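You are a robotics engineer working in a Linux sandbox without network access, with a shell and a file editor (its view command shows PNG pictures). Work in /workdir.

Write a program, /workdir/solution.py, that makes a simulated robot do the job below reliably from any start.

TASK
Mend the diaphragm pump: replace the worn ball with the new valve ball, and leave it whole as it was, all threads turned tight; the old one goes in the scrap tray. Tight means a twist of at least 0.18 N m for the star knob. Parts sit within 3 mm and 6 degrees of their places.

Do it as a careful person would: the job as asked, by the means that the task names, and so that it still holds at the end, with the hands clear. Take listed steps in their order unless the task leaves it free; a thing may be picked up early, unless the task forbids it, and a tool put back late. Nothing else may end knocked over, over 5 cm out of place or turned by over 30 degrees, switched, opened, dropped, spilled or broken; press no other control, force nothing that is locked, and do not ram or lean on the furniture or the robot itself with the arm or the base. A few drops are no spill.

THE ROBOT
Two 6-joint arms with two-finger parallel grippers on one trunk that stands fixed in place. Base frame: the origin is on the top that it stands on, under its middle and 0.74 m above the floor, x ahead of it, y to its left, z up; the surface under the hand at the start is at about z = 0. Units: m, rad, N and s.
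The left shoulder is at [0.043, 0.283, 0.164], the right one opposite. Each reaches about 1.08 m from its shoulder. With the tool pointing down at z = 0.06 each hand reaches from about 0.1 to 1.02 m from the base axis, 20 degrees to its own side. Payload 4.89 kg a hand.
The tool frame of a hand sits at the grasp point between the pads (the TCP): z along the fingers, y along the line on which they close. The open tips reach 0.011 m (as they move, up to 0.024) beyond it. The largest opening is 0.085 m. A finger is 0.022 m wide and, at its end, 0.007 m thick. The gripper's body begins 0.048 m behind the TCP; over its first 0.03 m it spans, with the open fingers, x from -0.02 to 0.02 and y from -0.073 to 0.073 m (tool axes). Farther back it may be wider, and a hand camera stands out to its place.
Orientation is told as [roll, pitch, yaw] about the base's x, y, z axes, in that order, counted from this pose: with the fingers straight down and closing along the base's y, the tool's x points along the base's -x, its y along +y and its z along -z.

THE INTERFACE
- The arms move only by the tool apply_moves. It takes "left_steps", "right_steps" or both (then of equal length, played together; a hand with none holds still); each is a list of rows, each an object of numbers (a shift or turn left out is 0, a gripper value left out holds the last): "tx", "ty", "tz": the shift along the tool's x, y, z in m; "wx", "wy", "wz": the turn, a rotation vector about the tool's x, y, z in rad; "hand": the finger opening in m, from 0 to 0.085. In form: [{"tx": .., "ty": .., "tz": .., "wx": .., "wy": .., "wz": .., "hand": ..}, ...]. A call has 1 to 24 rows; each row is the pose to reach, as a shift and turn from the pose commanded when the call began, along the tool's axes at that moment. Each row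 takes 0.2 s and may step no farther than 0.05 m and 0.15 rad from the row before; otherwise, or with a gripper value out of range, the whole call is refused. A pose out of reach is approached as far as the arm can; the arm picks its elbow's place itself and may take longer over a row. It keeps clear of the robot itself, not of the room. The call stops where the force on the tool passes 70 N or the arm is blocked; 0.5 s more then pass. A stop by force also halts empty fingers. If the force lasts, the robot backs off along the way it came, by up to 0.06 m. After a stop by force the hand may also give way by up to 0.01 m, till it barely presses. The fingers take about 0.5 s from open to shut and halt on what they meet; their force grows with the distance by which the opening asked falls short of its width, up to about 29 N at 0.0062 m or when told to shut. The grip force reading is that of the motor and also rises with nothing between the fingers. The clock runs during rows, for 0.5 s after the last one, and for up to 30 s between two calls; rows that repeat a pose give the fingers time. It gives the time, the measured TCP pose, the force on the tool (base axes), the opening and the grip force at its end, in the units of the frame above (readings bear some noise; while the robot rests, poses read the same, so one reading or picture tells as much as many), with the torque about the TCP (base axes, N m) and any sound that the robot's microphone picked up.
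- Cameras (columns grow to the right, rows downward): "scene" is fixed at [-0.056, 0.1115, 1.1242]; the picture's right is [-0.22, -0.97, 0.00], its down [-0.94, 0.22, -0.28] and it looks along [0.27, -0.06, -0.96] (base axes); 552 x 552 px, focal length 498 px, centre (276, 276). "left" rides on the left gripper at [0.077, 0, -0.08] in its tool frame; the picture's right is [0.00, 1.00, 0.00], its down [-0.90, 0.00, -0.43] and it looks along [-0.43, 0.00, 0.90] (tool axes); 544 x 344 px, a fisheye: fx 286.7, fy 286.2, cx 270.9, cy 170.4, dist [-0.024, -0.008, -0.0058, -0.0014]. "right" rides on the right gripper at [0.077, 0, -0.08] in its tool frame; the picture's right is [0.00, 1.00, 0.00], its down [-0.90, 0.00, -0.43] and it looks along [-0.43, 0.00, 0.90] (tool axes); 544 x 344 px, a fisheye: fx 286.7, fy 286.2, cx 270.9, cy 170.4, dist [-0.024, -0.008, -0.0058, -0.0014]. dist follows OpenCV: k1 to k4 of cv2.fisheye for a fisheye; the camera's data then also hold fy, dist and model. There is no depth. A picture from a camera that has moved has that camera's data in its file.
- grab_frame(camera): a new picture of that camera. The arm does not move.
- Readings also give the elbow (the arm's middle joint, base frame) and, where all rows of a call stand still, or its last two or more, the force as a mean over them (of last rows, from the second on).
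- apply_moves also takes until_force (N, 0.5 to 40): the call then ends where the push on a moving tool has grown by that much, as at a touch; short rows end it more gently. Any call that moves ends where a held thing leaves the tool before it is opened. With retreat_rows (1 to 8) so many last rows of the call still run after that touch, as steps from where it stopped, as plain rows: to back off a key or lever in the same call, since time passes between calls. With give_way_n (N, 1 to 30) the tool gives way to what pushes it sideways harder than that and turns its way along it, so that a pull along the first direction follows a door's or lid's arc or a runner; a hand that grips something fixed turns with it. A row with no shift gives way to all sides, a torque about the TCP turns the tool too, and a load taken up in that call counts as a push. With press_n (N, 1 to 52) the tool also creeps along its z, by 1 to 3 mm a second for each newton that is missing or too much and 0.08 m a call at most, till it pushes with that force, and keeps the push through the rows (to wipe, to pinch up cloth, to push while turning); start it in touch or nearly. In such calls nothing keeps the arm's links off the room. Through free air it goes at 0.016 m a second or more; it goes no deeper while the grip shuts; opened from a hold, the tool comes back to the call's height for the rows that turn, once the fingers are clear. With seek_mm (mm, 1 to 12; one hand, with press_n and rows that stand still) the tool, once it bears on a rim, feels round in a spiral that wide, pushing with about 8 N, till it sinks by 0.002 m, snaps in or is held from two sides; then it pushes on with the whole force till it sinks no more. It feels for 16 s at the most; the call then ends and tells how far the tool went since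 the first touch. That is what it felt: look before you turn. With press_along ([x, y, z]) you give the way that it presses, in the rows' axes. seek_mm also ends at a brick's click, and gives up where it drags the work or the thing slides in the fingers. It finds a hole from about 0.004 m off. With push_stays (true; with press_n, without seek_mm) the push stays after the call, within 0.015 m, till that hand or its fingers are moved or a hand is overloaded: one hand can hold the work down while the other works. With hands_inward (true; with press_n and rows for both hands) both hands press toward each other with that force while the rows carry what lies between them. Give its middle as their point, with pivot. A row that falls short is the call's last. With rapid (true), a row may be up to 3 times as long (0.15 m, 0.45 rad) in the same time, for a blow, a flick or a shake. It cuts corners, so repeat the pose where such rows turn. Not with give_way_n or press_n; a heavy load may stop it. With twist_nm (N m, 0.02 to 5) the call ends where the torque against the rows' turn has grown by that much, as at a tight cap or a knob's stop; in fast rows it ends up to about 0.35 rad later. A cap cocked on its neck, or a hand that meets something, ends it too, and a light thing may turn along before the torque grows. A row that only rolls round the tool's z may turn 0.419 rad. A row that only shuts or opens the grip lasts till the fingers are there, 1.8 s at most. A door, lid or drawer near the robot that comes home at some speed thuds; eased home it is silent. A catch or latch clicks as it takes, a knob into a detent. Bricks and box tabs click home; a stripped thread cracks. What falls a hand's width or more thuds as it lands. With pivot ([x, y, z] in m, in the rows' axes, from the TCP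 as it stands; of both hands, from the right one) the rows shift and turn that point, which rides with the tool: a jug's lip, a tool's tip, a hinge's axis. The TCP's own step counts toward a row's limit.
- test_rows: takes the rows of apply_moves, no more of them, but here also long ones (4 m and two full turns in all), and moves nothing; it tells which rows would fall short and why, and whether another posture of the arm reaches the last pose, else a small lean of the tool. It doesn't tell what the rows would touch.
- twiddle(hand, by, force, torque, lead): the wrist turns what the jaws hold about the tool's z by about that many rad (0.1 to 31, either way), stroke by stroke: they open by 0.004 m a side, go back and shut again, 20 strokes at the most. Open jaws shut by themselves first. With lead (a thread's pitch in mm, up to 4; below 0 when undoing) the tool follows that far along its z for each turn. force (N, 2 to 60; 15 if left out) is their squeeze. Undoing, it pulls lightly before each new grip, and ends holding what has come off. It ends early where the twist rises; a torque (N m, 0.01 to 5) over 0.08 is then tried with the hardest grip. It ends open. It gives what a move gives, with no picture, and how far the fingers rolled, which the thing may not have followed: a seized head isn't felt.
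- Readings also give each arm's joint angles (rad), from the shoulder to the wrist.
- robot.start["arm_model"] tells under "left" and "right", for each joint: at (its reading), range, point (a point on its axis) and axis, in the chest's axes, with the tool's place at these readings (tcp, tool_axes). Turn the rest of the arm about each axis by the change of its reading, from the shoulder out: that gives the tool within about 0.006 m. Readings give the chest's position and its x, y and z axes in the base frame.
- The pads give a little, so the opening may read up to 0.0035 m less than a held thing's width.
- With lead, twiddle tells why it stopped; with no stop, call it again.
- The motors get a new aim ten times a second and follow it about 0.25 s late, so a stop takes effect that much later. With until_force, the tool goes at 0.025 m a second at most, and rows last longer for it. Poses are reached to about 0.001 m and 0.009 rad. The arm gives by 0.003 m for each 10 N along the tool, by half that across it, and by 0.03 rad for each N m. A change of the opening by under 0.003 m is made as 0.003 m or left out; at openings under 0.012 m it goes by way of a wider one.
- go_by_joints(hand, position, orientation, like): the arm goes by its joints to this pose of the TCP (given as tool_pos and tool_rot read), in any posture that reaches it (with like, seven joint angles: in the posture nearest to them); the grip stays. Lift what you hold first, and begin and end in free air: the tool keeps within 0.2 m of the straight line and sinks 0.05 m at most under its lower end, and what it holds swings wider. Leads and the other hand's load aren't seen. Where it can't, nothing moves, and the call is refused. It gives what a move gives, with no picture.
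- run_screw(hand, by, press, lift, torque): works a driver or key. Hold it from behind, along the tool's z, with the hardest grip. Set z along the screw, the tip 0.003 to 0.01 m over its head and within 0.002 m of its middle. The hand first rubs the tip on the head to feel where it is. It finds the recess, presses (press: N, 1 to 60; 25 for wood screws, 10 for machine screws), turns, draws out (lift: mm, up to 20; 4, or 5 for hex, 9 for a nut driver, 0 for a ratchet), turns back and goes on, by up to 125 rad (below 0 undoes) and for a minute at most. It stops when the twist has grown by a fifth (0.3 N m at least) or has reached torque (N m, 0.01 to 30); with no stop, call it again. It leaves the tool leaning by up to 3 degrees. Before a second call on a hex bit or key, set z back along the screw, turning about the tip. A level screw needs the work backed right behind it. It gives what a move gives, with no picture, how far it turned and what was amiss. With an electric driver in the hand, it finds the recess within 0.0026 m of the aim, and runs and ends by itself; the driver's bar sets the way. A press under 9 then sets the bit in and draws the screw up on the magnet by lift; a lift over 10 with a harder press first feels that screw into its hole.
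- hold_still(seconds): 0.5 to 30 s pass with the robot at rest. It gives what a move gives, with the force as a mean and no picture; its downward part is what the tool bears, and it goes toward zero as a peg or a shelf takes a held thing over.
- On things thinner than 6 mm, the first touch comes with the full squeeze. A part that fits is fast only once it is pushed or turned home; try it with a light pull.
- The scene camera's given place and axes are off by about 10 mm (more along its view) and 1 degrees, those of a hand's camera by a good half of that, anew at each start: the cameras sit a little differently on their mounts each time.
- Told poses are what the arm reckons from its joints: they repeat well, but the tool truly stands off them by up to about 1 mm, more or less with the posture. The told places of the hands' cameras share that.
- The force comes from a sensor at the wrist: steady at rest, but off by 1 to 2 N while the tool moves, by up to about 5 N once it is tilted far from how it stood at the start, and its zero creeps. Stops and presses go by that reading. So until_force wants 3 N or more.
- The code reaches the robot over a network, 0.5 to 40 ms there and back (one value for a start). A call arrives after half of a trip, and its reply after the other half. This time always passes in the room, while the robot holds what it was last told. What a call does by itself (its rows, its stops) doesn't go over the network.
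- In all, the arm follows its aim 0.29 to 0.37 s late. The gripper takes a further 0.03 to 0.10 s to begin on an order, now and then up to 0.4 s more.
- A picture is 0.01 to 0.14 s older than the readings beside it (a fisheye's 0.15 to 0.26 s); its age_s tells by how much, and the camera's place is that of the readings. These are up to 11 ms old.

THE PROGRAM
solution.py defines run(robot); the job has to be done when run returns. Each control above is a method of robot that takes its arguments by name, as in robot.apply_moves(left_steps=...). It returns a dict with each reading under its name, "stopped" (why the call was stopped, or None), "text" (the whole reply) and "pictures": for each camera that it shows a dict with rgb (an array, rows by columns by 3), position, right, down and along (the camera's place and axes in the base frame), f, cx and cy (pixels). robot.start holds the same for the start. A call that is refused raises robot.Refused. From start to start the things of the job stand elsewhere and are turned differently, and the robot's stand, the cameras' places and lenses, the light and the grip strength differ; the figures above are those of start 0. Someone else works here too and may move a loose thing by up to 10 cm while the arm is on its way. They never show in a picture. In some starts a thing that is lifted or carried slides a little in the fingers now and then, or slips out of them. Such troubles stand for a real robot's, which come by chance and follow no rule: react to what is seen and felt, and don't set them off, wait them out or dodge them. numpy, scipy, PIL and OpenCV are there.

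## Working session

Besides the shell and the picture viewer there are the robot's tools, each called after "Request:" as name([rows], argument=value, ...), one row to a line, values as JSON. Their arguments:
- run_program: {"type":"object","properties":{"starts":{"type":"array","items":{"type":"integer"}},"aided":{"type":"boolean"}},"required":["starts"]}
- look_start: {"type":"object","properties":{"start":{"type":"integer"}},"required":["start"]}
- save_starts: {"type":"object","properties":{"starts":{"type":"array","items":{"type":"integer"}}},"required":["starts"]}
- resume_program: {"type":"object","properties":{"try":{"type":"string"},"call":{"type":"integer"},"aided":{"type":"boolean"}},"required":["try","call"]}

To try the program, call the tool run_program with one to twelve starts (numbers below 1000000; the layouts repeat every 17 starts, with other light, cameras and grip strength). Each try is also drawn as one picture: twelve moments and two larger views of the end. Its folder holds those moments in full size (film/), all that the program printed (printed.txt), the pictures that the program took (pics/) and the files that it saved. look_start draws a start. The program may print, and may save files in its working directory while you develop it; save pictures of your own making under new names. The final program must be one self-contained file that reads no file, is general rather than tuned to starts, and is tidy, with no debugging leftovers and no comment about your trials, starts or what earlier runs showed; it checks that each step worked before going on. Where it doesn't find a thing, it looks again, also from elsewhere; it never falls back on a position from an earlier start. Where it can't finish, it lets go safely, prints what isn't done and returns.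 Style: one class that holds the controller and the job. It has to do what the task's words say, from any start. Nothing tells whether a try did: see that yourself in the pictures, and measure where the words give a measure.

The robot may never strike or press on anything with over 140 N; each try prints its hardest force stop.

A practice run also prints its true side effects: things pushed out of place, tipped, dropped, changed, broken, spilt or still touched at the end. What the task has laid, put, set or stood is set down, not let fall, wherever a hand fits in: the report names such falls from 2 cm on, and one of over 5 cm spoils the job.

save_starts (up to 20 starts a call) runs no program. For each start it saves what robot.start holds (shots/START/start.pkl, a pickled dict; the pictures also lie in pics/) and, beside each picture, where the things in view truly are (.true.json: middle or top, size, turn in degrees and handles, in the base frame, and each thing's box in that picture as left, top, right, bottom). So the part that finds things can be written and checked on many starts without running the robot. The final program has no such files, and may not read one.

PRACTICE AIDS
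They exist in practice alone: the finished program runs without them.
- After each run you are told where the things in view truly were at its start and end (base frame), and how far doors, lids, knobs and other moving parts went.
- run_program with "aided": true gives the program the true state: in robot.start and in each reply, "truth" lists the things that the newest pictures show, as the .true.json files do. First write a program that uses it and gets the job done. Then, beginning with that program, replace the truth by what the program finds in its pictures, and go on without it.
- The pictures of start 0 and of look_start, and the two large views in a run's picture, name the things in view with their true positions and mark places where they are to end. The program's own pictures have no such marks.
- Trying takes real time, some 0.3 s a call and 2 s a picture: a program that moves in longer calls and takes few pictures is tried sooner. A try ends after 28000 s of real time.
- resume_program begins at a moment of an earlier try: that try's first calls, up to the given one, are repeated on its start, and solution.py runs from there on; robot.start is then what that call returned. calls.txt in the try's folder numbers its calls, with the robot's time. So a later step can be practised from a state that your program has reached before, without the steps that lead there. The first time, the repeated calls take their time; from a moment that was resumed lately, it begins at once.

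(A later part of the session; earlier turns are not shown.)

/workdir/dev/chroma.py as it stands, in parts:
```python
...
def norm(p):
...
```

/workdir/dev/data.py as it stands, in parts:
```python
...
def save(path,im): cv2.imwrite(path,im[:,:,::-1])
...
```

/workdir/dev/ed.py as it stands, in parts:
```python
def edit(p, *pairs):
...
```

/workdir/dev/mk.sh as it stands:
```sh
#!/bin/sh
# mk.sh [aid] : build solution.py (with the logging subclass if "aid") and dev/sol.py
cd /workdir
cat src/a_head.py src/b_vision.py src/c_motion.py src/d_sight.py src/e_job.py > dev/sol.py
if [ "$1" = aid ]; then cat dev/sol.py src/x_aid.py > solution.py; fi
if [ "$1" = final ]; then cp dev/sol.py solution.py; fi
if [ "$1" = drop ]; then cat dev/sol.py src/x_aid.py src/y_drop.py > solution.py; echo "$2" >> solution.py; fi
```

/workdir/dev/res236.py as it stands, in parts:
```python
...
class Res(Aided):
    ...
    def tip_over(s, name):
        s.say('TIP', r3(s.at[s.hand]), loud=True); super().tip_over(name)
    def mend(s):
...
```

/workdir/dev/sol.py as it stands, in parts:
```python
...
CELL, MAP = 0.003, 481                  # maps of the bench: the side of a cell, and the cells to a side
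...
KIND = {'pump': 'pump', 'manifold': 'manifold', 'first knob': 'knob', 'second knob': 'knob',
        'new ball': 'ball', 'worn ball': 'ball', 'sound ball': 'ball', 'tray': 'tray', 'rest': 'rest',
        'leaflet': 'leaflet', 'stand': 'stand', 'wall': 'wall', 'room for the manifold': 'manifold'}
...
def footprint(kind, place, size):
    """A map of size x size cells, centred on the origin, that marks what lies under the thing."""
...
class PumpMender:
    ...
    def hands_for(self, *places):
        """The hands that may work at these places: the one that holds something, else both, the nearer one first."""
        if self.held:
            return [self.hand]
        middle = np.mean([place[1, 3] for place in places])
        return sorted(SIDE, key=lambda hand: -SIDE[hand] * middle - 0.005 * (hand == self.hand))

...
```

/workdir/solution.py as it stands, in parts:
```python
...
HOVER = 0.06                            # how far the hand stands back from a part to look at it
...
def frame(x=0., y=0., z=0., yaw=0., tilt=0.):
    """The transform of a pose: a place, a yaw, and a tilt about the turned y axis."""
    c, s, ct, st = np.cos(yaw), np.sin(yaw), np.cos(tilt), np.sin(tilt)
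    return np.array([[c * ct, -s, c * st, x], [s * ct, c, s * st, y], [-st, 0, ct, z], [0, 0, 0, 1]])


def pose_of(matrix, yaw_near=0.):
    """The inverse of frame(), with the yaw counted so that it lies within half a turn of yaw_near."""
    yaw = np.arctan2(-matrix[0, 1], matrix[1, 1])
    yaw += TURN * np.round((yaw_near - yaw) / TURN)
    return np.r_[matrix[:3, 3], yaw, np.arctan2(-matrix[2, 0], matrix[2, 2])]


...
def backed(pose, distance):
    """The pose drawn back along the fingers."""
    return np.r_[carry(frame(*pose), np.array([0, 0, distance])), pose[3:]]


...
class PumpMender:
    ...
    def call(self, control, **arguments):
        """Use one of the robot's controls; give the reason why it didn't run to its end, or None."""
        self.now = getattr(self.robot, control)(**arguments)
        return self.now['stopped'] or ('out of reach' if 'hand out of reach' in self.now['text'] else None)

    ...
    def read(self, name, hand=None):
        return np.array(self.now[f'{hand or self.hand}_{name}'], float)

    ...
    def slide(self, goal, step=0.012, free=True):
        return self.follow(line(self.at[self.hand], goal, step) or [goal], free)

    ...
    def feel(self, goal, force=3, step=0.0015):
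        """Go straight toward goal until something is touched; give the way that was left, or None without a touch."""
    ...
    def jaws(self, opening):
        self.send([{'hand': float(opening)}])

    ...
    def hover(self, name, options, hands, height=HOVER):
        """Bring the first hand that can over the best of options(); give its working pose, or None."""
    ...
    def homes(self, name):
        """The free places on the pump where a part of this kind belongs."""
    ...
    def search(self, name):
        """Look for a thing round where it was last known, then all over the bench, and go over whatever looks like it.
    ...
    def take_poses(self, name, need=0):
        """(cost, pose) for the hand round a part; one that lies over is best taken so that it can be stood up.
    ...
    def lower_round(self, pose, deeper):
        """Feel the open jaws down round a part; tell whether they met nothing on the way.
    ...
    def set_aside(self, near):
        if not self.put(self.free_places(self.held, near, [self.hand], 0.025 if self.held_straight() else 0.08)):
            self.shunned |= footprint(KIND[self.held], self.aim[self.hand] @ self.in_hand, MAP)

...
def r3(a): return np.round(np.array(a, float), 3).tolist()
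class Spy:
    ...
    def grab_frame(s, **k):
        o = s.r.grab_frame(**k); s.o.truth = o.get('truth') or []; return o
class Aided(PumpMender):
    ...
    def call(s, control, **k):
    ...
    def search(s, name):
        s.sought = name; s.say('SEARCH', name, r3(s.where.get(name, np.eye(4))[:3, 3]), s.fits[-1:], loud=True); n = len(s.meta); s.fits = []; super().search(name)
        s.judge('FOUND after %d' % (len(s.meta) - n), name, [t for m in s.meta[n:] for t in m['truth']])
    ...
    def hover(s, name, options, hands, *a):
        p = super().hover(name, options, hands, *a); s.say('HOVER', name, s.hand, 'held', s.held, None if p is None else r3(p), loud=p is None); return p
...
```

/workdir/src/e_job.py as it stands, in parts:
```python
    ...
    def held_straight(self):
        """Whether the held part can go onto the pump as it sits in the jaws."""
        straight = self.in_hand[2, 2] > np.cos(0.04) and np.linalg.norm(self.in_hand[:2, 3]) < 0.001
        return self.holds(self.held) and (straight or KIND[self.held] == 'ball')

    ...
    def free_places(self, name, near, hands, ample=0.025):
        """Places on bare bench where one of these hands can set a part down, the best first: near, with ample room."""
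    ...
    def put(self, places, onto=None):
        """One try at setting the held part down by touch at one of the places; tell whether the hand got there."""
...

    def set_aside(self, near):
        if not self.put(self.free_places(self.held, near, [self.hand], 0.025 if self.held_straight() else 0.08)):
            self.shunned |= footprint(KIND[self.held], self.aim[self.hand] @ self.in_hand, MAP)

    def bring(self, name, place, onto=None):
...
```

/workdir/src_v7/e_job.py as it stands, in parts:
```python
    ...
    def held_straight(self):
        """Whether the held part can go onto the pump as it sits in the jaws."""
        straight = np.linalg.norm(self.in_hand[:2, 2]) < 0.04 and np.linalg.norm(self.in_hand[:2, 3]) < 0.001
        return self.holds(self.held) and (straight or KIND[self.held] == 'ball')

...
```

Request:
resume_program(try="037_start236", call=354, aided=true)

```text
start 236: the program ran to its end; ended at 4433 s after 2137 calls; force stops 0; side effects: none; picture: runs/039_start236/film.png
truly, at the start (base frame, m): valve ball middle [0.257, -0.148, 0.013], turned -97.0 degrees; outlet manifold middle [0.135, -0.05, 0.149], turned 90.0 degrees; star knob middle [0.135, -0.147, 0.167], turned 90.0 degrees; star knob middle [0.135, 0.049, 0.167], turned 90.0 degrees; scrap tray top [0.04, 0.21, 0.004], turned 90.0 degrees
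truly, at the end (base frame, m): valve ball middle [0.135, -0.1, 0.133], turned 90.0 degrees; valve ball middle [0.135, 0.0, 0.133], turned -90.0 degrees; outlet manifold middle [0.271, 0.015, 0.027], turned 91.0 degrees; star knob middle [-0.009, -0.145, 0.011], turned -112.0 degrees; star knob middle [0.072, 0.108, 0.011], turned 71.0 degrees; worn ball middle [0.041, 0.207, 0.017], turned 135.0 degrees; scrap tray top [0.04, 0.21, 0.004], turned 90.0 degrees; ball rest middle [0.16, 0.205, 0.006], turned 90.0 degrees; scrap tray middle [0.04, 0.21, 0.014], turned 90.0 degrees
GAIN manifold [0.246, 0.016, 0.054] NO TRUTH [(0.68, -1.0)]
4119 TIP [0.246, 0.012, 0.033, 1.648, 0.175]
4122 SEARCH manifold [0.246, 0.016, 0.054] []
4145 FOUND after 3 manifold [0.246, 0.016, 0.054] NO TRUTH [(0.69, -1.0), (0.27, 1.0)]
4145 TAKE manifold False BALKED
4176 FOUND new ball [0.135, 0.001, 0.133] NO TRUTH []
4176 FOUND sound ball [0.135, -0.099, 0.133] NO TRUTH []
4185 HOVER manifold left held None None
4193 AGAIN manifold [0.246, 0.016, 0.054] NO TRUTH [(0.65, -1.0)]
4198 TIP [0.246, 0.015, 0.032, 1.648, 0.349]
4202 SEARCH manifold [0.246, 0.016, 0.054] []
4225 FOUND after 3 manifold [0.246, 0.016, 0.054] NO TRUTH [(0.69, -1.0), (0.35, 1.0)]
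4225 TAKE manifold False BALKED
4257 FOUND new ball [0.135, 0.001, 0.133] NO TRUTH []
4257 FOUND sound ball [0.135, -0.099, 0.133] NO TRUTH []
4266 HOVER manifold left held None None
4266 HOVER manifold left held None None
4276 AGAIN manifold [0.246, 0.016, 0.054] NO TRUTH [(0.59, -1.0)]
4285 DRAG manifold at [0.238, 0.114, 0.049, 1.647, 0.0] by [0.06, 0.0] w 0.0239
4288 TAKE manifold False BALKED
4310 HOVER manifold left held None None
4317 AGAIN manifold [0.306, 0.016, 0.054] err [3.8, -0.6, 0.0] yaw 2.4 tilt 180/180 [(0.61, -1.0)]
4322 TIP [0.306, 0.014, 0.033, -1.495, 0.175]
4328 SEARCH manifold [0.306, 0.016, 0.054] []
4350 FOUND after 3 manifold [0.289, 0.016, 0.054] err [0.9, -0.5, 0.0] yaw -0.6 tilt 180/180 [(0.73, -1.0), (0.39, 1.0)]
4350 TAKE manifold False BALKED
4392 HOVER manifold left held None None
4400 AGAIN manifold [0.289, 0.016, 0.054] err [0.9, -0.5, 0.0] yaw -0.6 tilt 180/180 [(0.59, -1.0)]
4404 TIP [0.289, 0.013, 0.033, -1.528, 0.175]
4410 SEARCH manifold [0.289, 0.016, 0.054] []
4432 FOUND after 3 manifold [0.272, 0.015, 0.054] err [1.0, -0.2, 0.0] yaw -0.2 tilt 180/180 [(0.67, -1.0), (0.37, 1.0)]
4432 TAKE manifold False BALKED
Traceback (most recent call last):
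  File "solution.py", line 1614, in run
    try: m.mend()
         ~~~~~~^^
  File "solution.py", line 1609, in mend
    for step in [(s.close_pump,), *[(s.screw_on, n) for n in KNOBS]]: s.say('DONE', s.persist(*step), loud=True)
                                                                                    ~~~~~~~~~^^^^^^^
  File "solution.py", line 1592, in persist
    s.say('STEP', step.__name__, a); return super().persist(step, *a)
                                            ~~~~~~~~~~~~~~~^^^^^^^^^^
  File "solution.py", line 1460, in persist
    raise RuntimeError('too many tries')
RuntimeError: too many tries
```

```bash
cd /workdir; cat > dev/exp236.py <<'EOF'
class Exp(Res):
    def truth_now(s):
        s.robot.grab_frame(camera=s.hand); return [(t['centre'], t.get('tilt')) for t in s.truth if t['name'] == 'outlet manifold']
    def mend(s):
        s.hand = 'right'; name = 'manifold'
        for z, across, up in TESTS:
            place = s.where[name]
            side = place[:3, 0] * np.sign(place[:3, 0] @ (s.where['pump'] - place)[:3, 3])
            options = [(0, np.r_[(place[:3, 3] - 0.034 * side)[:2], z, pose_of(place)[3] + half, 0]) for half in (0, np.pi)]
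            pose = s.hover(name, lambda: options, ['right', 'left'])
            if pose is None: break
            print('lower', s.lower_round(pose, False))
            s.slide(pose + np.r_[0.006 * side, 0, 0])
            print('feel', s.feel(pose + np.r_[(0.006 + across) * side + [0, 0, up], 0, 0], force=5, step=0.003))
            s.slide(backed(s.at[s.hand], HOVER)); print((z, across, up), s.truth_now())
            s.search(name)
            if s.where[name][2, 2] > -0.9: break
TESTS = [(0.047, 0.03, 0.024), (0.057, 0.03, 0.016), (0.05, 0.024, 0.024), (0.064, 0.04, 0.008)]
def run(robot):
    m = Exp(robot)
    try: m.mend()
    except Exception: print(traceback.format_exc()[-900:])
EOF
dev/mk.sh aid; cat dev/res236.py dev/exp236.py >> solution.py
```

```text
(no output)
```

Request:
resume_program(try="037_start236", call=354, aided=true)

```text
start 236: the program ran to its end; ended at 593 s after 5 calls; force stops 0; side effects: none; picture: runs/040_start236/film.png
truly, at the start (base frame, m): valve ball middle [0.257, -0.148, 0.013], turned -97.0 degrees; outlet manifold middle [0.135, -0.05, 0.149], turned 90.0 degrees; star knob middle [0.135, -0.147, 0.167], turned 90.0 degrees; star knob middle [0.135, 0.049, 0.167], turned 90.0 degrees; scrap tray top [0.04, 0.21, 0.004], turned 90.0 degrees
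truly, at the end (base frame, m): valve ball middle [0.135, -0.1, 0.133], turned 90.0 degrees; valve ball middle [0.135, 0.0, 0.133], turned -90.0 degrees; outlet manifold middle [0.347, 0.029, 0.027], turned 95.0 degrees; star knob middle [-0.009, -0.145, 0.011], turned -112.0 degrees; star knob middle [0.072, 0.108, 0.011], turned 71.0 degrees; worn ball middle [0.041, 0.207, 0.017], turned 135.0 degrees; scrap tray top [0.04, 0.21, 0.004], turned 90.0 degrees
594 HOVER manifold left held None None
```

```bash
cd /workdir; cat runs/040_start236/log.txt | cut -c1-200 | tail -5; sed -i 's/0\.034 \* side/0.04 * side/; s/0\.006 \* side/0.01 * side/; s/(0\.006 + across)/(0.01 + across)/' dev/exp236.py; dev/mk.sh aid; cat dev/res236.py dev/exp236.py >> solution.py
```

```text
 584.0     apply_moves 1 {} right [0.1348, -0.0492, 0.2501, 3.4642, 0.002] w 0.0567 F [0.2, 0.3, -0.7] T [-0.04, 0.01, 0.0]  
 588.9     apply_moves 20 {} right [0.3511, -0.1923, 0.4205, 1.672, 0.005] w 0.0567 F [-0.1, 0.0, -1.1] T [-0.02, -0.02, 0.02]  
 592.4     apply_moves 14 {} right [0.4213, -0.4194, 0.4206, 0.002, 0.002] w 0.0567 F [-0.6, 0.5, -0.7] T [-0.07, -0.09, 0.01]  
 593.5     apply_moves 1 {} left [0.4194, 0.42, 0.4196, 0.004, 0.001] w 0.0556 F [-0.6, 0.4, 0.9] T [-0.06, -0.1, 0.01]  
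 593.5 HOVER manifold left held None None
```

Request:
resume_program(try="037_start236", call=354, aided=true)

```text
start 236: the program ran to its end; ended at 1307 s after 354 calls; force stops 0; side effects: dp manifold on the floor; picture: runs/041_start236/film.png
truly, at the start (base frame, m): valve ball middle [0.257, -0.148, 0.013], turned -97.0 degrees; outlet manifold middle [0.135, -0.05, 0.149], turned 90.0 degrees; star knob middle [0.135, -0.147, 0.167], turned 90.0 degrees; star knob middle [0.135, 0.049, 0.167], turned 90.0 degrees; scrap tray top [0.04, 0.21, 0.004], turned 90.0 degrees
truly, at the end (base frame, m): valve ball middle [0.135, -0.1, 0.133], turned 90.0 degrees; valve ball middle [0.135, 0.0, 0.133], turned -90.0 degrees; outlet manifold middle [0.721, 0.074, -0.719], turned -45.0 degrees; star knob middle [-0.009, -0.145, 0.011], turned -112.0 degrees; star knob middle [0.072, 0.108, 0.011], turned 71.0 degrees; worn ball middle [0.041, 0.207, 0.017], turned 135.0 degrees; scrap tray top [0.04, 0.21, 0.004], turned 90.0 degrees
lower True
feel None
(0.047, 0.03, 0.024) [([0.729, 0.079, -0.71], 96)]
598 SEARCH manifold [0.348, 0.029, 0.054] []
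Traceback (most recent call last):
  File "solution.py", line 1636, in run
    try: m.mend()
         ~~~~~~^^
  File "solution.py", line 1631, in mend
    s.search(name)
    ~~~~~~~~^^^^^^
  File "solution.py", line 1574, in search
    s.sought = name; s.say('SEARCH', name, r3(s.where.get(name, np.eye(4))[:3, 3]), s.fits[-1:], loud=True); n = len(s.meta); s.fits = []; super().search(name)
                                                                                                                                           ~~~~~~~~~~~~~~^^^^^^
  File "solution.py", line 1016, in search
    raise RuntimeError(f'the {name} is nowhere to be seen')
RuntimeError: the manifold is nowhere to be seen
```

```bash
cd /workdir; head -14 runs/041_start236/log.txt | cut -c1-200; ls runs/041_start236/film runs/041_start236/pics | head -24 | tr '\n' ' '; grep -E "TIP|FOUND after|DRAG" runs/039_start236/log.txt | head -8 | cut -c1-170
```

```text
 584.0     apply_moves 1 {} right [0.1348, -0.0492, 0.2501, 3.4642, 0.002] w 0.0567 F [0.4, 0.4, -0.7] T [-0.06, 0.05, 0.0]  
 587.4     apply_moves 12 {} right [0.388, 0.0321, 0.107, 3.2342, 0.004] w 0.0567 F [-0.1, 0.0, -0.1] T [0.0, -0.03, 0.02]  
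 587.4 HOVER manifold right held None [0.388, 0.032, 0.047, 3.231, 0.0]
 588.7     apply_moves 3 {} right [0.3882, 0.0325, 0.0821, 3.2342, -0.002] w 0.0567 F [-0.4, 0.6, -0.6] T [-0.09, -0.07, 0.02]  
 591.8     apply_moves 12 {'until_force': 4} right [0.3883, 0.0324, 0.0467, 3.2342, -0.002] w 0.0567 F [-1.0, 0.0, -0.3] T [-0.01, -0.17, 0.02]  
 592.6     apply_moves 1 {} right [0.3781, 0.0317, 0.0465, 3.2342, -0.0] w 0.0567 F [-0.4, 0.6, -0.6] T [-0.07, -0.07, 0.01]  
 595.9     apply_moves 13 {'until_force': 5} right [0.3488, 0.0285, 0.0715, 3.2342, -0.002] w 0.0567 F [-0.5, -0.2, -0.9] T [0.04, -0.08, 0.01]  
 597.6     apply_moves 5 {} right [0.3483, 0.0288, 0.1312, 3.2342, -0.002] w 0.0567 F [-0.5, -0.1, -0.9] T [0.02, -0.08, 0.0]  ['heard: thud, thud']
 597.6 SEARCH manifold [0.348, 0.029, 0.054] []
 602.6     apply_moves 20 {} right [0.4474, -0.1783, 0.4206, 1.794, 0.002] w 0.0567 F [-0.9, 0.1, -0.5] T [-0.04, -0.14, 0.01]  
 606.3     apply_moves 15 {} right [0.4197, -0.4203, 0.4205, 0.002, -0.002] w 0.0567 F [-0.1, 0.6, -0.1] T [-0.09, -0.02, 0.02]  
 610.6     apply_moves 17 {} left [0.3475, 0.0284, 0.2502, 1.157, -0.0] w 0.0387 F [-0.7, 0.5, 1.5] T [-0.08, -0.11, 0.01]  
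 611.6     hold_still 0 {'seconds': 0.5} left [0.3476, 0.0284, 0.2504, 1.157, -0.0] w 0.0387 F [-0.8, 0.5, 1.2] T [-0.07, -0.11, 0.01]  
 611.6 LOOK 0 search/search/look_round manifold
runs/041_start236/film: 00_582s.png 01_616s.png 02_689s.png 03_728s.png 04_769s.png 05_859s.png 06_905s.png 07_1011s.png 08_1066s.png 09_1124s.png 10_1250s.png 11_1307s.png  runs/041_start236/pics: 410_right.json 410_right.png 417_left.json 417_left.png 422_left.json 422_left.png 426_left.json 426_left.png 433_right.json  616.1 TIP [0.348, 0.029, 0.033, -1.482, 0.0]
 644.5 FOUND after 3 manifold [0.332, 0.028, 0.054] NO TRUTH [(0.78, -1.0), (0.37, 0.2)]
 696.1 TIP [0.332, 0.028, 0.033, -1.486, -0.0]
 724.4 FOUND after 3 manifold [0.315, 0.026, 0.054] err [1.0, 0.3, 0.0] yaw -0.1 tilt 180/180 [(0.73, -1.0), (0.39, 1.0)]
 775.8 TIP [0.315, 0.026, 0.033, -1.486, 0.0]
 804.1 FOUND after 3 manifold [0.299, 0.025, 0.054] NO TRUTH [(0.7, -1.0), (0.42, 1.0)]
 855.6 TIP [0.299, 0.025, 0.033, -1.485, 0.0]
 884.0 FOUND after 3 manifold [0.283, 0.023, 0.054] NO TRUTH [(0.68, -1.0), (0.37, 1.0)]
```

```bash
cd /workdir; cat > dev/exp236.py <<'EOF'
class Exp(Res):
    def tip_over(s, name): pass
    def truth_now(s):
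        s.robot.grab_frame(camera='scene'); t = s.truth; s.robot.grab_frame(camera=s.hand)
        return [(r3(t['centre']), t.get('tilt'), t.get('yaw')) for t in s.truth + t if t['name'] == 'outlet manifold'][:1]
    def mend(s):
        s.hand = 'right'; name = 'manifold'
        pose = s.hover(name, lambda: s.take_poses(name, 1), ['right'])
        s.lower_round(pose, False); s.jaws(0); s.held, s.in_hand = name, np.linalg.inv(frame(*pose)) @ s.where[name]
        s.slide(backed(pose, HOVER), 0.01); s.set_aside(s.homes(name)[0])
        print(s.truth_now(), np.round(s.where[name], 3).tolist()); print('MARK', s.now['clock'])
        for z, across, up in TESTS:
            place = s.where[name]
            side = place[:3, 0] * np.sign(place[:3, 0] @ (s.where['pump'] - place)[:3, 3])
            options = [(0, np.r_[(place[:3, 3] - 0.04 * side)[:2], z, pose_of(place)[3] + half, 0]) for half in (0, np.pi)]
            pose = s.hover(name, lambda: options, ['right', 'left'])
            if pose is None: break
            print('lower', s.lower_round(pose, False))
            s.slide(pose + np.r_[0.01 * side, 0, 0])
            for k in range(1, 7):
                r = s.feel(pose + np.r_[(0.01 + across * k / 6) * side + [0, 0, up * k / 6], 0, 0], force=5, step=0.003)
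                print(k, r, r3(s.at[s.hand])[:3], s.truth_now())
            s.slide(backed(s.at[s.hand], HOVER)); s.call('hold_still', seconds=2); print((z, across, up), s.truth_now())
TESTS = [(0.047, 0.03, 0.024)]
def run(robot):
    m = Exp(robot)
    try: m.mend()
    except Exception: print(traceback.format_exc()[-900:])
EOF
dev/mk.sh aid; cat dev/res236.py dev/exp236.py >> solution.py
```

```text
(no output)
```

Request:
resume_program(try="037_start236", call=354, aided=true)

```text
start 236: the program ran to its end; ended at 668 s after 61 calls; force stops 0; side effects: none; picture: runs/042_start236/film.png
truly, at the start (base frame, m): valve ball middle [0.257, -0.148, 0.013], turned -97.0 degrees; outlet manifold middle [0.135, -0.05, 0.149], turned 90.0 degrees; star knob middle [0.135, -0.147, 0.167], turned 90.0 degrees; star knob middle [0.135, 0.049, 0.167], turned 90.0 degrees; scrap tray top [0.04, 0.21, 0.004], turned 90.0 degrees
truly, at the end (base frame, m): 
608 SEARCH manifold [0.27, 0.018, 0.055] []
631 FOUND after 3 manifold [0.272, 0.014, 0.054] err [1.4, -0.1, 0.0] yaw 0.4 tilt 180/180 [(0.7, -1.0), (0.34, 1.0)]
[([0.271, 0.014, 0.027], 180, 90.0)] [[-1.0, -0.007, 0.0, 0.272], [-0.007, 1.0, 0.0, 0.014], [-0.0, 0.0, -1.0, 0.054], [0.0, 0.0, 0.0, 1.0]]
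MARK 631.3
lower True
1 None [0.297, 0.014, 0.051] [([0.271, 0.014, 0.027], 180, 90.0)]
2 None [0.292, 0.014, 0.055] [([0.268, 0.014, 0.028], 177, 90.0)]
3 None [0.287, 0.014, 0.059] [([0.264, 0.014, 0.029], 173, 90.0)]
4 None [0.282, 0.014, 0.063] [([0.261, 0.014, 0.03], 166, 90.0)]
5 None [0.277, 0.014, 0.067] [([0.258, 0.014, 0.03], 161, 90.0)]
6 None [0.272, 0.014, 0.071] [([0.256, 0.014, 0.031], 156, 90.0)]
(0.047, 0.03, 0.024) []
```

```bash
cd /workdir; tail -4 runs/042_start236/log.txt | cut -c1-200; python3 - <<'EOF'
from PIL import Image, ImageDraw
import glob, os
fs=sorted(glob.glob('runs/042_start236/pics/*.png'))[-6:]
fs=[f for f in fs if 'right' in f]+[f for f in fs if 'scene' in f][-1:]+[sorted(glob.glob('runs/042_start236/film/*.png'))[-1]]
sheet=Image.new('RGB',(544*3,344+552))
for i,f in enumerate(fs):
    im=Image.open(f).convert('RGB'); im.thumbnail((544,552)); ImageDraw.Draw(im).text((4,4),os.path.basename(f),fill=(255,255,0)); sheet.paste(im,(544*(i%3),344*(i//3)))
sheet.save('/tmp/s.png')
EOF
```

```text
 662.4     apply_moves 3 {'until_force': 5} right [0.2779, 0.014, 0.0671, 0.007, -0.002] w 0.0559 F [-0.1, -0.1, -1.4] T [-0.02, -0.06, 0.01]  
 663.7     apply_moves 3 {'until_force': 5} right [0.2728, 0.014, 0.0706, 0.007, -0.004] w 0.0559 F [0.1, -0.3, -1.0] T [0.02, -0.03, 0.02]  
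 665.4     apply_moves 5 {} right [0.2721, 0.0135, 0.1306, 0.007, -0.004] w 0.0559 F [-0.4, 0.8, -1.3] T [-0.11, -0.07, 0.02]  
 667.9     hold_still 0 {'seconds': 2} right [0.2721, 0.0135, 0.1304, 0.007, -0.004] w 0.0559 F [-0.3, 0.7, -1.4] T [-0.09, -0.06, 0.01]  
```

View /tmp/s.png

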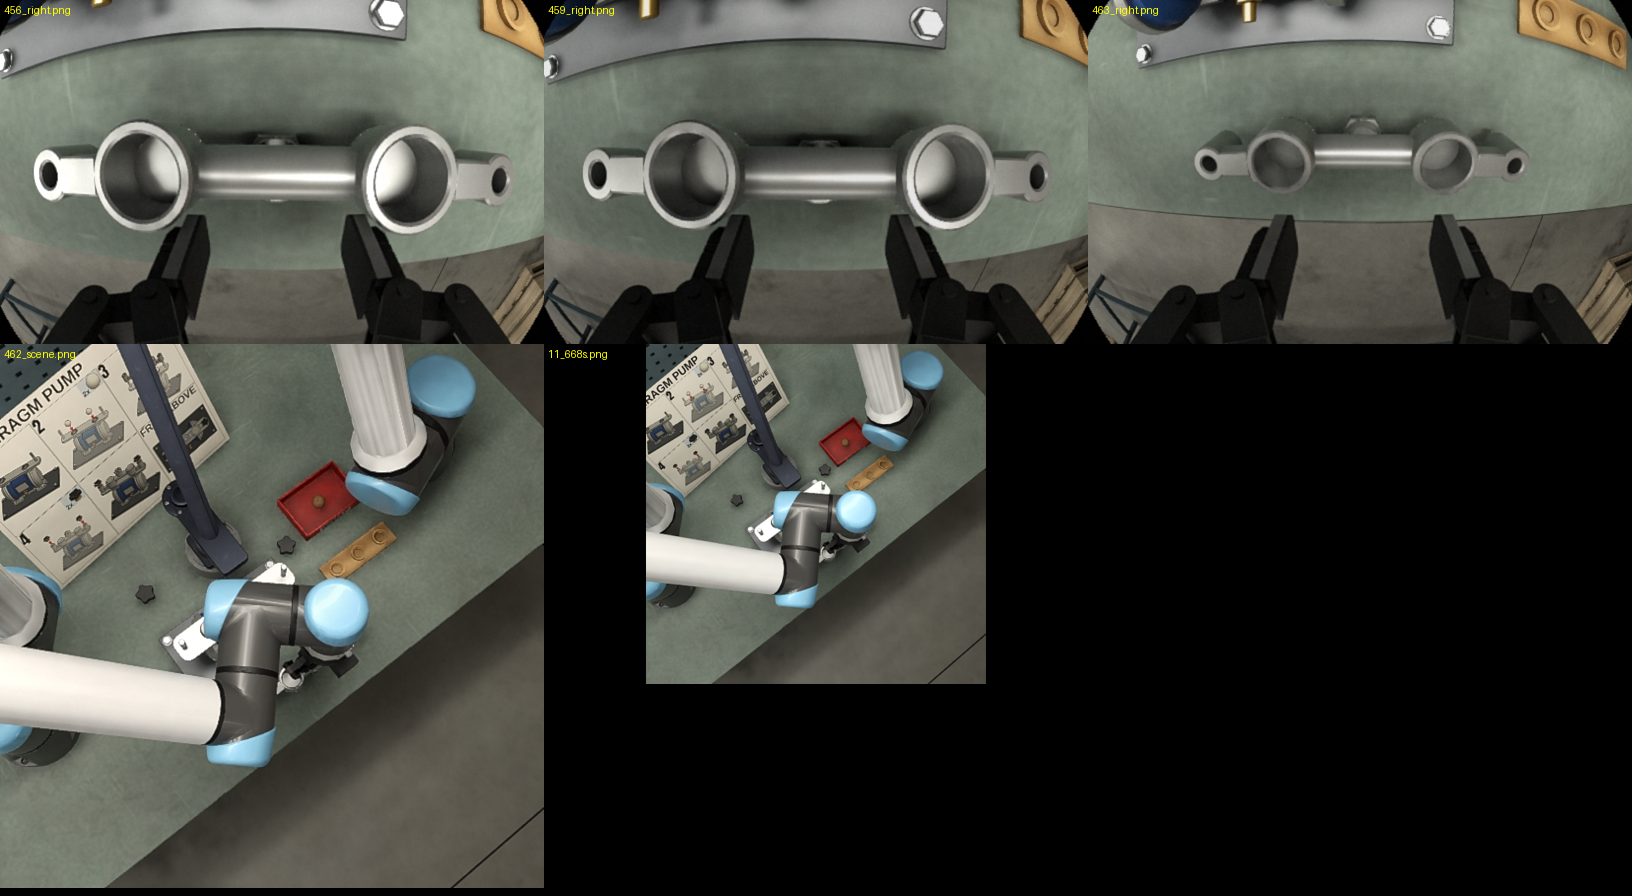

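```bash
cd /workdir; awk '$2>=630 && $2<=637' runs/042_start236/calls.txt; python3 - <<'EOF'
s=open('/workdir/dev/exp236.py').read()
a=s.index("        pose = s.hover(name, lambda: s.take_poses(name, 1)"); b=s.index("        for z, across")
s=s[:a]+"        s.where[name] = frame(0.272, 0.014, 0.054, 0.007, np.pi)\n"+s[b:]
s=s.replace("TESTS = [(0.047, 0.03, 0.024)]","TESTS = [(0.045, 0.045, 0.027)]")
open('/workdir/dev/exp236.py','w').write(s)
EOF
dev/mk.sh aid; cat dev/res236.py dev/exp236.py >> solution.py
```

```text
380 630.3 s apply_moves
381 631.3 s hold_still
382 631.3 s grab_frame
383 636.5 s grab_frame
384 636.5 s grab_frame
385 636.7 s test_rows
```

Request:
resume_program(try="042_start236", call=381, aided=true)

```text
start 236: the program ran to its end; ended at 653 s after 32 calls; force stops 0; side effects: none; picture: runs/043_start236/film.png
truly, at the start (base frame, m): valve ball middle [0.257, -0.148, 0.013], turned -97.0 degrees; outlet manifold middle [0.135, -0.05, 0.149], turned 90.0 degrees; star knob middle [0.135, -0.147, 0.167], turned 90.0 degrees; star knob middle [0.135, 0.049, 0.167], turned 90.0 degrees; scrap tray top [0.04, 0.21, 0.004], turned 90.0 degrees
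truly, at the end (base frame, m): valve ball middle [0.135, -0.1, 0.133], turned 90.0 degrees; valve ball middle [0.135, 0.0, 0.133], turned -90.0 degrees; outlet manifold middle [0.238, 0.016, 0.021], turned 87.0 degrees; star knob middle [-0.009, -0.145, 0.011], turned -112.0 degrees; star knob middle [0.072, 0.108, 0.011], turned 71.0 degrees; worn ball middle [0.041, 0.207, 0.017], turned 135.0 degrees; scrap tray top [0.04, 0.21, 0.004], turned 90.0 degrees; ball rest middle [0.16, 0.205, 0.006], turned 90.0 degrees; scrap tray middle [0.04, 0.21, 0.014], turned 90.0 degrees
lower True
1 None [0.294, 0.014, 0.049] [([0.268, 0.014, 0.027], 180, 90.0)]
2 None [0.287, 0.014, 0.054] [([0.261, 0.014, 0.027], 180, 90.0)]
3 None [0.279, 0.014, 0.058] [([0.254, 0.014, 0.027], 178, 90.0)]
4 None [0.272, 0.014, 0.063] [([0.249, 0.014, 0.029], 171, 91.0)]
5 None [0.265, 0.014, 0.067] [([0.244, 0.014, 0.03], 162, 91.0)]
6 None [0.257, 0.014, 0.072] [([0.227, 0.013, 0.025], 115, 86.0)]
(0.045, 0.045, 0.027) [([0.238, 0.016, 0.021], 90, 87.0)]
```

```bash
cd /workdir; cp src_v7/e_job.py src/e_job.py; cat > /tmp/e.py <<'EOF'
from ed import edit
edit('src/e_job.py',
('''        straight = np.linalg.norm(self.in_hand[:2, 2]) < 0.04 and np.linalg.norm(self.in_hand[:2, 3]) < 0.001
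''', '''        straight = self.in_hand[2, 2] > np.cos(0.04) and np.linalg.norm(self.in_hand[:2, 3]) < 0.001
'''),
('''    def set_aside(self, near):
        if not self.put(self.free_places(self.held, near, [self.hand], 0.025 if self.held_straight() else 0.08)):
            self.shunned |= footprint(KIND[self.held], self.aim[self.hand] @ self.in_hand, MAP)
''', '''    def tip_manifold(self):
        """Stroke the chambers of the manifold, which stands on its head, up and toward the pump till it lies down."""
        place = self.where['manifold']
        side = place[:3, 0] * np.sign(place[:3, 0] @ (self.where['pump'] - place)[:3, 3])
        start = np.r_[place[:3, 3] - 0.04 * side - [0, 0, 0.007], pose_of(place)[3], 0]
        pose = self.hover('manifold', lambda: [(0, start), (0, start + [0, 0, 0, np.pi, 0])], self.hands_for(place))
        if pose is None:
            return
        if self.lower_round(pose, deeper=False):
            for across, up in (0.01, 0), (0.04, 0.024), (0.055, 0.028):
                if self.feel(pose + np.r_[across * side + [0, 0, up], 0, 0], force=5, step=0.003) is not None:
                    break
        self.slide(backed(self.at[self.hand], HOVER))
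        self.search('manifold')

    def set_aside(self, near):
        """One try at setting the held part down on the bench, so that it can be taken up well."""
        name = self.held
        if not self.put(self.free_places(name, near, [self.hand], 0.025 if self.held_straight() else 0.08)):
            self.shunned |= footprint(KIND[name], self.aim[self.hand] @ self.in_hand, MAP)
        elif name == 'manifold' and self.where[name][2, 2] < -0.9:
            self.tip_manifold()
'''))
EOF
cd dev; PYTHONPATH=.:$PYTHONPATH python3 /tmp/e.py; cd ..; diff src_v7/e_job.py src/e_job.py | wc -l; sed -i 's/def tip_over(s, name):/def tip_manifold(s):/; s/super().tip_over(name)/super().tip_manifold()/' dev/res236.py; dev/mk.sh aid; cat dev/res236.py >> solution.py; python3 -m py_compile solution.py && echo ok; awk 'length>120' dev/sol.py | wc -l
```

```text
30
ok
0
```

Request:
resume_program(try="037_start236", call=354, aided=true)

```text
start 236: the program ran to its end; ended at 1133 s after 430 calls; force stops 0; side effects: none; picture: runs/044_start236/film.png
truly, at the start (base frame, m): valve ball middle [0.257, -0.148, 0.013], turned -97.0 degrees; outlet manifold middle [0.135, -0.05, 0.149], turned 90.0 degrees; star knob middle [0.135, -0.147, 0.167], turned 90.0 degrees; star knob middle [0.135, 0.049, 0.167], turned 90.0 degrees; scrap tray top [0.04, 0.21, 0.004], turned 90.0 degrees
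truly, at the end (base frame, m): outlet manifold middle [0.135, -0.05, 0.149], turned 90.0 degrees; star knob middle [0.134, -0.148, 0.167], turned -173.0 degrees; star knob middle [0.136, 0.048, 0.167], turned 6.0 degrees; worn ball middle [0.041, 0.207, 0.017], turned 135.0 degrees; scrap tray top [0.04, 0.21, 0.004], turned 90.0 degrees
603 HOVER manifold left held None None
611 AGAIN manifold [0.348, 0.029, 0.054] err [1.3, -0.2, 0.0] yaw 0.1 tilt 180/180 [(0.48, -1.0)]
630 SEARCH manifold [0.261, 0.045, 0.055] []
653 FOUND after 3 manifold [0.262, 0.04, 0.054] err [1.4, -0.7, 0.0] yaw -0.4 tilt 180/180 [(0.71, -1.0), (0.38, 1.0)]
653 TIP [0.261, 0.045, 0.25, -3.173, 0.0]
674 SEARCH manifold [0.262, 0.04, 0.054] []
688 FOUND after 3 manifold [0.194, 0.044, 0.021] err [-8.3, -2.2, 0.2] yaw 0.4 tilt 90/90 [(0.53, -0.1), (0.49, 0.0)]
720 SEARCH manifold [0.194, 0.044, 0.021] [(0.02, 0.0)]
745 FOUND after 3 manifold [0.194, 0.044, 0.021] err [-8.6, -2.6, 0.2] yaw 0.2 tilt 90/90 [(0.64, 0.0), (0.39, 1.0)]
782 AGAIN manifold [0.194, 0.044, 0.021] err [-8.6, -2.6, 0.2] yaw 0.2 tilt 90/90 [(-0.07, 0.0)]
803 SEARCH manifold [0.288, -0.027, 0.0] []
878 DONE True
993 DONE True
1126 DONE True
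```

```bash
cd /workdir; dev/mk.sh final; python3 -m py_compile solution.py && echo ok; awk 'length>120' solution.py | wc -l; grep -c -i -E "debug|trial|TODO|open\(|pickle|truth" solution.py; grep -c '^class ' solution.py; cp -r src src_v8; cp solution.py dev/final_v8.py; md5sum solution.py
```

```text
ok
0
0
1
97ff6e51451fe16fd88c1263ad44174a  solution.py
```

Request:
run_program(starts=[240,241,242,243,244,245,246,247,248,249,250,251], aided=false)

```text
start 240: the program ran to its end; ended at 803 s after 599 calls; force stops 0; side effects: none; picture: runs/045_start240/film.png
truly, at the start (base frame, m): valve ball middle [0.071, -0.13, 0.013], turned -61.0 degrees; outlet manifold middle [0.165, 0.05, 0.149], turned -90.0 degrees; star knob middle [0.165, 0.147, 0.167], turned -90.0 degrees; star knob middle [0.165, -0.049, 0.167], turned -90.0 degrees; scrap tray top [0.26, -0.21, 0.004], turned -90.0 degrees; leaflet middle [0.517, 0.139, 0.133], turned -83.0 degrees
truly, at the end (base frame, m): outlet manifold middle [0.165, 0.05, 0.149], turned -90.0 degrees; star knob middle [0.165, 0.147, 0.167], turned -67.0 degrees; star knob middle [0.164, -0.048, 0.167], turned 179.0 degrees; worn ball middle [0.263, -0.207, 0.017], turned -90.0 degrees; scrap tray top [0.26, -0.21, 0.004], turned -90.0 degrees; leaflet middle [0.517, 0.139, 0.133], turned -83.0 degrees
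The pump is mended.

start 241: the program ran to its end; ended at 1036 s after 590 calls; force stops 0; side effects: dp manifold on the floor; dp ball1 on the floor; picture: runs/045_start241/film.png
truly, at the start (base frame, m): valve ball middle [0.277, -0.048, 0.013], turned 137.0 degrees; outlet manifold middle [0.135, -0.05, 0.149], turned 90.0 degrees; star knob middle [0.135, -0.147, 0.167], turned 90.0 degrees; star knob middle [0.135, 0.049, 0.167], turned 90.0 degrees; scrap tray top [0.04, 0.21, 0.004], turned 90.0 degrees
truly, at the end (base frame, m): valve ball middle [0.135, -0.1, 0.133], turned 90.0 degrees; outlet manifold middle [0.474, -0.171, -0.719], turned 107.0 degrees; star knob middle [-0.009, -0.144, 0.011], turned -108.0 degrees; star knob middle [0.058, 0.049, 0.011], turned -94.0 degrees; worn ball middle [0.135, 0.0, 0.133], turned 90.0 degrees; scrap tray top [0.04, 0.21, 0.004], turned 90.0 degrees
the first knob slipped out
the manifold slipped out
Gave up: the manifold is nowhere to be seen. Not done: take off the manifold; tell the worn ball from the sound one; put the worn ball in the scrap tray; put the new ball in its seat; put the manifold back; screw the first knob tight; screw the second knob tight; look into the scrap tray; leave the worn ball in the scrap tray

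start 242: the program ran to its end; ended at 798 s after 575 calls; force stops 0; side effects: none; picture: runs/045_start242/film.png
truly, at the start (base frame, m): valve ball middle [0.051, -0.067, 0.013], turned -44.0 degrees; outlet manifold middle [0.165, 0.05, 0.149], turned -90.0 degrees; star knob middle [0.165, 0.147, 0.167], turned -90.0 degrees; star knob middle [0.165, -0.049, 0.167], turned -90.0 degrees; scrap tray top [0.227, -0.18, 0.004], turned 93.0 degrees; leaflet middle [0.487, -0.021, 0.133], turned -79.0 degrees
truly, at the end (base frame, m): outlet manifold middle [0.165, 0.05, 0.149], turned -90.0 degrees; star knob middle [0.165, 0.147, 0.167], turned -70.0 degrees; star knob middle [0.164, -0.048, 0.167], turned -146.0 degrees; worn ball middle [0.226, -0.178, 0.017], turned -87.0 degrees; scrap tray top [0.227, -0.18, 0.004], turned 93.0 degrees
The pump is mended.

start 243: the program ran to its end; ended at 823 s after 619 calls; force stops 0; side effects: none; picture: runs/045_start243/film.png
truly, at the start (base frame, m): valve ball middle [0.04, 0.095, 0.013], turned -82.0 degrees; outlet manifold middle [0.165, 0.05, 0.149], turned -90.0 degrees; star knob middle [0.165, 0.147, 0.167], turned -90.0 degrees; star knob middle [0.165, -0.049, 0.167], turned -90.0 degrees; scrap tray top [0.26, -0.21, 0.004], turned -90.0 degrees; leaflet middle [0.523, 0.042, 0.133], turned -79.0 degrees; scrap tray middle [0.26, -0.21, 0.014], turned -90.0 degrees
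truly, at the end (base frame, m): outlet manifold middle [0.165, 0.05, 0.149], turned -90.0 degrees; star knob middle [0.164, 0.148, 0.167], turned 173.0 degrees; star knob middle [0.166, -0.048, 0.167], turned 1.0 degrees; worn ball middle [0.26, -0.209, 0.017], turned -90.0 degrees; scrap tray top [0.26, -0.21, 0.004], turned -90.0 degrees
The pump is mended.

start 244: the program ran to its end; ended at 1060 s after 722 calls; force stops 0; side effects: none; picture: runs/045_start244/film.png
truly, at the start (base frame, m): valve ball middle [0.047, -0.181, 0.013], turned 46.0 degrees; outlet manifold middle [0.165, 0.05, 0.149], turned -90.0 degrees; star knob middle [0.165, 0.147, 0.167], turned -90.0 degrees; star knob middle [0.165, -0.049, 0.167], turned -90.0 degrees; scrap tray top [0.26, -0.21, 0.004], turned -90.0 degrees; leaflet middle [0.522, 0.187, 0.133], turned -90.0 degrees
truly, at the end (base frame, m): outlet manifold middle [0.165, 0.049, 0.149], turned -90.0 degrees; star knob middle [0.165, 0.147, 0.167], turned -68.0 degrees; star knob middle [0.164, -0.048, 0.167], turned 178.0 degrees; worn ball middle [0.26, -0.213, 0.017], turned -91.0 degrees; scrap tray top [0.26, -0.21, 0.004], turned -90.0 degrees; leaflet middle [0.522, 0.187, 0.133], turned -90.0 degrees
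the first knob slipped out
The pump is mended.

start 245: the program ran to its end; ended at 793 s after 591 calls; force stops 0; side effects: none; picture: runs/045_start245/film.png
truly, at the start (base frame, m): valve ball middle [0.255, -0.1, 0.013], turned 118.0 degrees; outlet manifold middle [0.165, 0.05, 0.149], turned -90.0 degrees; star knob middle [0.165, 0.147, 0.167], turned -90.0 degrees; star knob middle [0.165, -0.049, 0.167], turned -90.0 degrees; scrap tray top [0.26, -0.21, 0.004], turned -90.0 degrees; leaflet middle [0.522, -0.026, 0.133], turned -76.0 degrees
truly, at the end (base frame, m): outlet manifold middle [0.166, 0.05, 0.149], turned -90.0 degrees; star knob middle [0.166, 0.148, 0.167], turned -37.0 degrees; star knob middle [0.166, -0.048, 0.167], turned 1.0 degrees; worn ball middle [0.26, -0.212, 0.017], turned -91.0 degrees; scrap tray top [0.26, -0.21, 0.004], turned -90.0 degrees
The pump is mended.

start 246: the program ran to its end; ended at 846 s after 610 calls; force stops 0; side effects: none; picture: runs/045_start246/film.png
truly, at the start (base frame, m): valve ball middle [0.253, 0.045, 0.013], turned 154.0 degrees; outlet manifold middle [0.135, -0.05, 0.149], turned 90.0 degrees; star knob middle [0.135, -0.147, 0.167], turned 90.0 degrees; star knob middle [0.135, 0.049, 0.167], turned 90.0 degrees; scrap tray top [0.04, 0.21, 0.004], turned 90.0 degrees
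truly, at the end (base frame, m): outlet manifold middle [0.135, -0.05, 0.149], turned 90.0 degrees; star knob middle [0.135, -0.149, 0.167], turned -106.0 degrees; star knob middle [0.134, 0.048, 0.167], turned 160.0 degrees; worn ball middle [0.039, 0.207, 0.017], turned 45.0 degrees; scrap tray top [0.04, 0.21, 0.004], turned 90.0 degrees
The pump is mended.

start 247: the program ran to its end; ended at 805 s after 587 calls; force stops 0; side effects: none; picture: runs/045_start247/film.png
truly, at the start (base frame, m): valve ball middle [0.337, 0.041, 0.013], turned -111.0 degrees; outlet manifold middle [0.165, 0.05, 0.149], turned -90.0 degrees; star knob middle [0.165, 0.147, 0.167], turned -90.0 degrees; star knob middle [0.165, -0.049, 0.167], turned -90.0 degrees; scrap tray top [0.26, -0.21, 0.004], turned -90.0 degrees; leaflet middle [0.49, 0.089, 0.133], turned -90.0 degrees
truly, at the end (base frame, m): outlet manifold middle [0.165, 0.05, 0.149], turned -90.0 degrees; star knob middle [0.164, 0.148, 0.167], turned 149.0 degrees; star knob middle [0.164, -0.048, 0.167], turned 165.0 degrees; worn ball middle [0.262, -0.207, 0.017], turned -89.0 degrees; scrap tray top [0.26, -0.21, 0.004], turned -90.0 degrees
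The pump is mended.

start 248: the program ran to its end; ended at 813 s after 597 calls; force stops 0; side effects: none; picture: runs/045_start248/film.png
truly, at the start (base frame, m): valve ball middle [0.263, -0.064, 0.013], turned 123.0 degrees; outlet manifold middle [0.165, 0.05, 0.149], turned -90.0 degrees; star knob middle [0.165, 0.147, 0.167], turned -90.0 degrees; star knob middle [0.165, -0.049, 0.167], turned -90.0 degrees; scrap tray top [0.26, -0.21, 0.004], turned -90.0 degrees; leaflet middle [0.463, 0.108, 0.133], turned -107.0 degrees
truly, at the end (base frame, m): outlet manifold middle [0.165, 0.05, 0.149], turned -90.0 degrees; star knob middle [0.165, 0.147, 0.167], turned -66.0 degrees; star knob middle [0.166, -0.048, 0.167], turned -5.0 degrees; worn ball middle [0.26, -0.211, 0.017], turned -90.0 degrees; scrap tray top [0.26, -0.21, 0.004], turned -90.0 degrees
The pump is mended.

start 249: the program ran to its end; ended at 1447 s after 902 calls; force stops 0; side effects: none; picture: runs/045_start249/film.png
truly, at the start (base frame, m): valve ball middle [0.228, 0.175, 0.013], turned 155.0 degrees; outlet manifold middle [0.135, -0.05, 0.149], turned 90.0 degrees; star knob middle [0.135, -0.147, 0.167], turned 90.0 degrees; star knob middle [0.135, 0.049, 0.167], turned 90.0 degrees; scrap tray top [0.04, 0.21, 0.004], turned 90.0 degrees
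truly, at the end (base frame, m): outlet manifold middle [0.135, -0.05, 0.149], turned 90.0 degrees; star knob middle [0.134, -0.148, 0.167], turned -179.0 degrees; star knob middle [0.136, 0.048, 0.167], turned 3.0 degrees; worn ball middle [0.039, 0.211, 0.017], turned 30.0 degrees; scrap tray top [0.04, 0.21, 0.004], turned 90.0 degrees
the second knob slipped out
the second knob slipped out
The pump is mended.

start 250: the program ran to its end; ended at 842 s after 602 calls; force stops 0; side effects: none; picture: runs/045_start250/film.png
truly, at the start (base frame, m): valve ball middle [0.251, 0.079, 0.013], turned 27.0 degrees; outlet manifold middle [0.165, 0.05, 0.149], turned -90.0 degrees; star knob middle [0.165, 0.147, 0.167], turned -90.0 degrees; star knob middle [0.165, -0.049, 0.167], turned -90.0 degrees; scrap tray top [0.26, -0.21, 0.004], turned -90.0 degrees; leaflet middle [0.424, 0.146, 0.133], turned -78.0 degrees
truly, at the end (base frame, m): outlet manifold middle [0.165, 0.05, 0.149], turned -90.0 degrees; star knob middle [0.166, 0.148, 0.167], turned -38.0 degrees; star knob middle [0.164, -0.048, 0.167], turned 161.0 degrees; worn ball middle [0.26, -0.211, 0.017], turned -90.0 degrees; scrap tray top [0.26, -0.21, 0.004], turned -90.0 degrees; leaflet middle [0.424, 0.146, 0.133], turned -78.0 degrees
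The pump is mended.

start 251: the program ran to its end; ended at 864 s after 643 calls; force stops 0; side effects: none; picture: runs/045_start251/film.png
truly, at the start (base frame, m): valve ball middle [0.068, -0.143, 0.013], turned -35.0 degrees; outlet manifold middle [0.165, 0.05, 0.149], turned -90.0 degrees; star knob middle [0.165, 0.147, 0.167], turned -90.0 degrees; star knob middle [0.165, -0.049, 0.167], turned -90.0 degrees; scrap tray top [0.26, -0.21, 0.004], turned -90.0 degrees; leaflet middle [0.461, 0.079, 0.133], turned -89.0 degrees; valve seats carton middle [0.63, -0.48, 0.025], turned -93.0 degrees
truly, at the end (base frame, m): outlet manifold middle [0.165, 0.05, 0.149], turned -90.0 degrees; star knob middle [0.165, 0.147, 0.167], turned -70.0 degrees; star knob middle [0.164, -0.048, 0.167], turned 179.0 degrees; worn ball middle [0.259, -0.213, 0.017], turned -91.0 degrees; scrap tray top [0.26, -0.21, 0.004], turned -90.0 degrees
The pump is mended.
```

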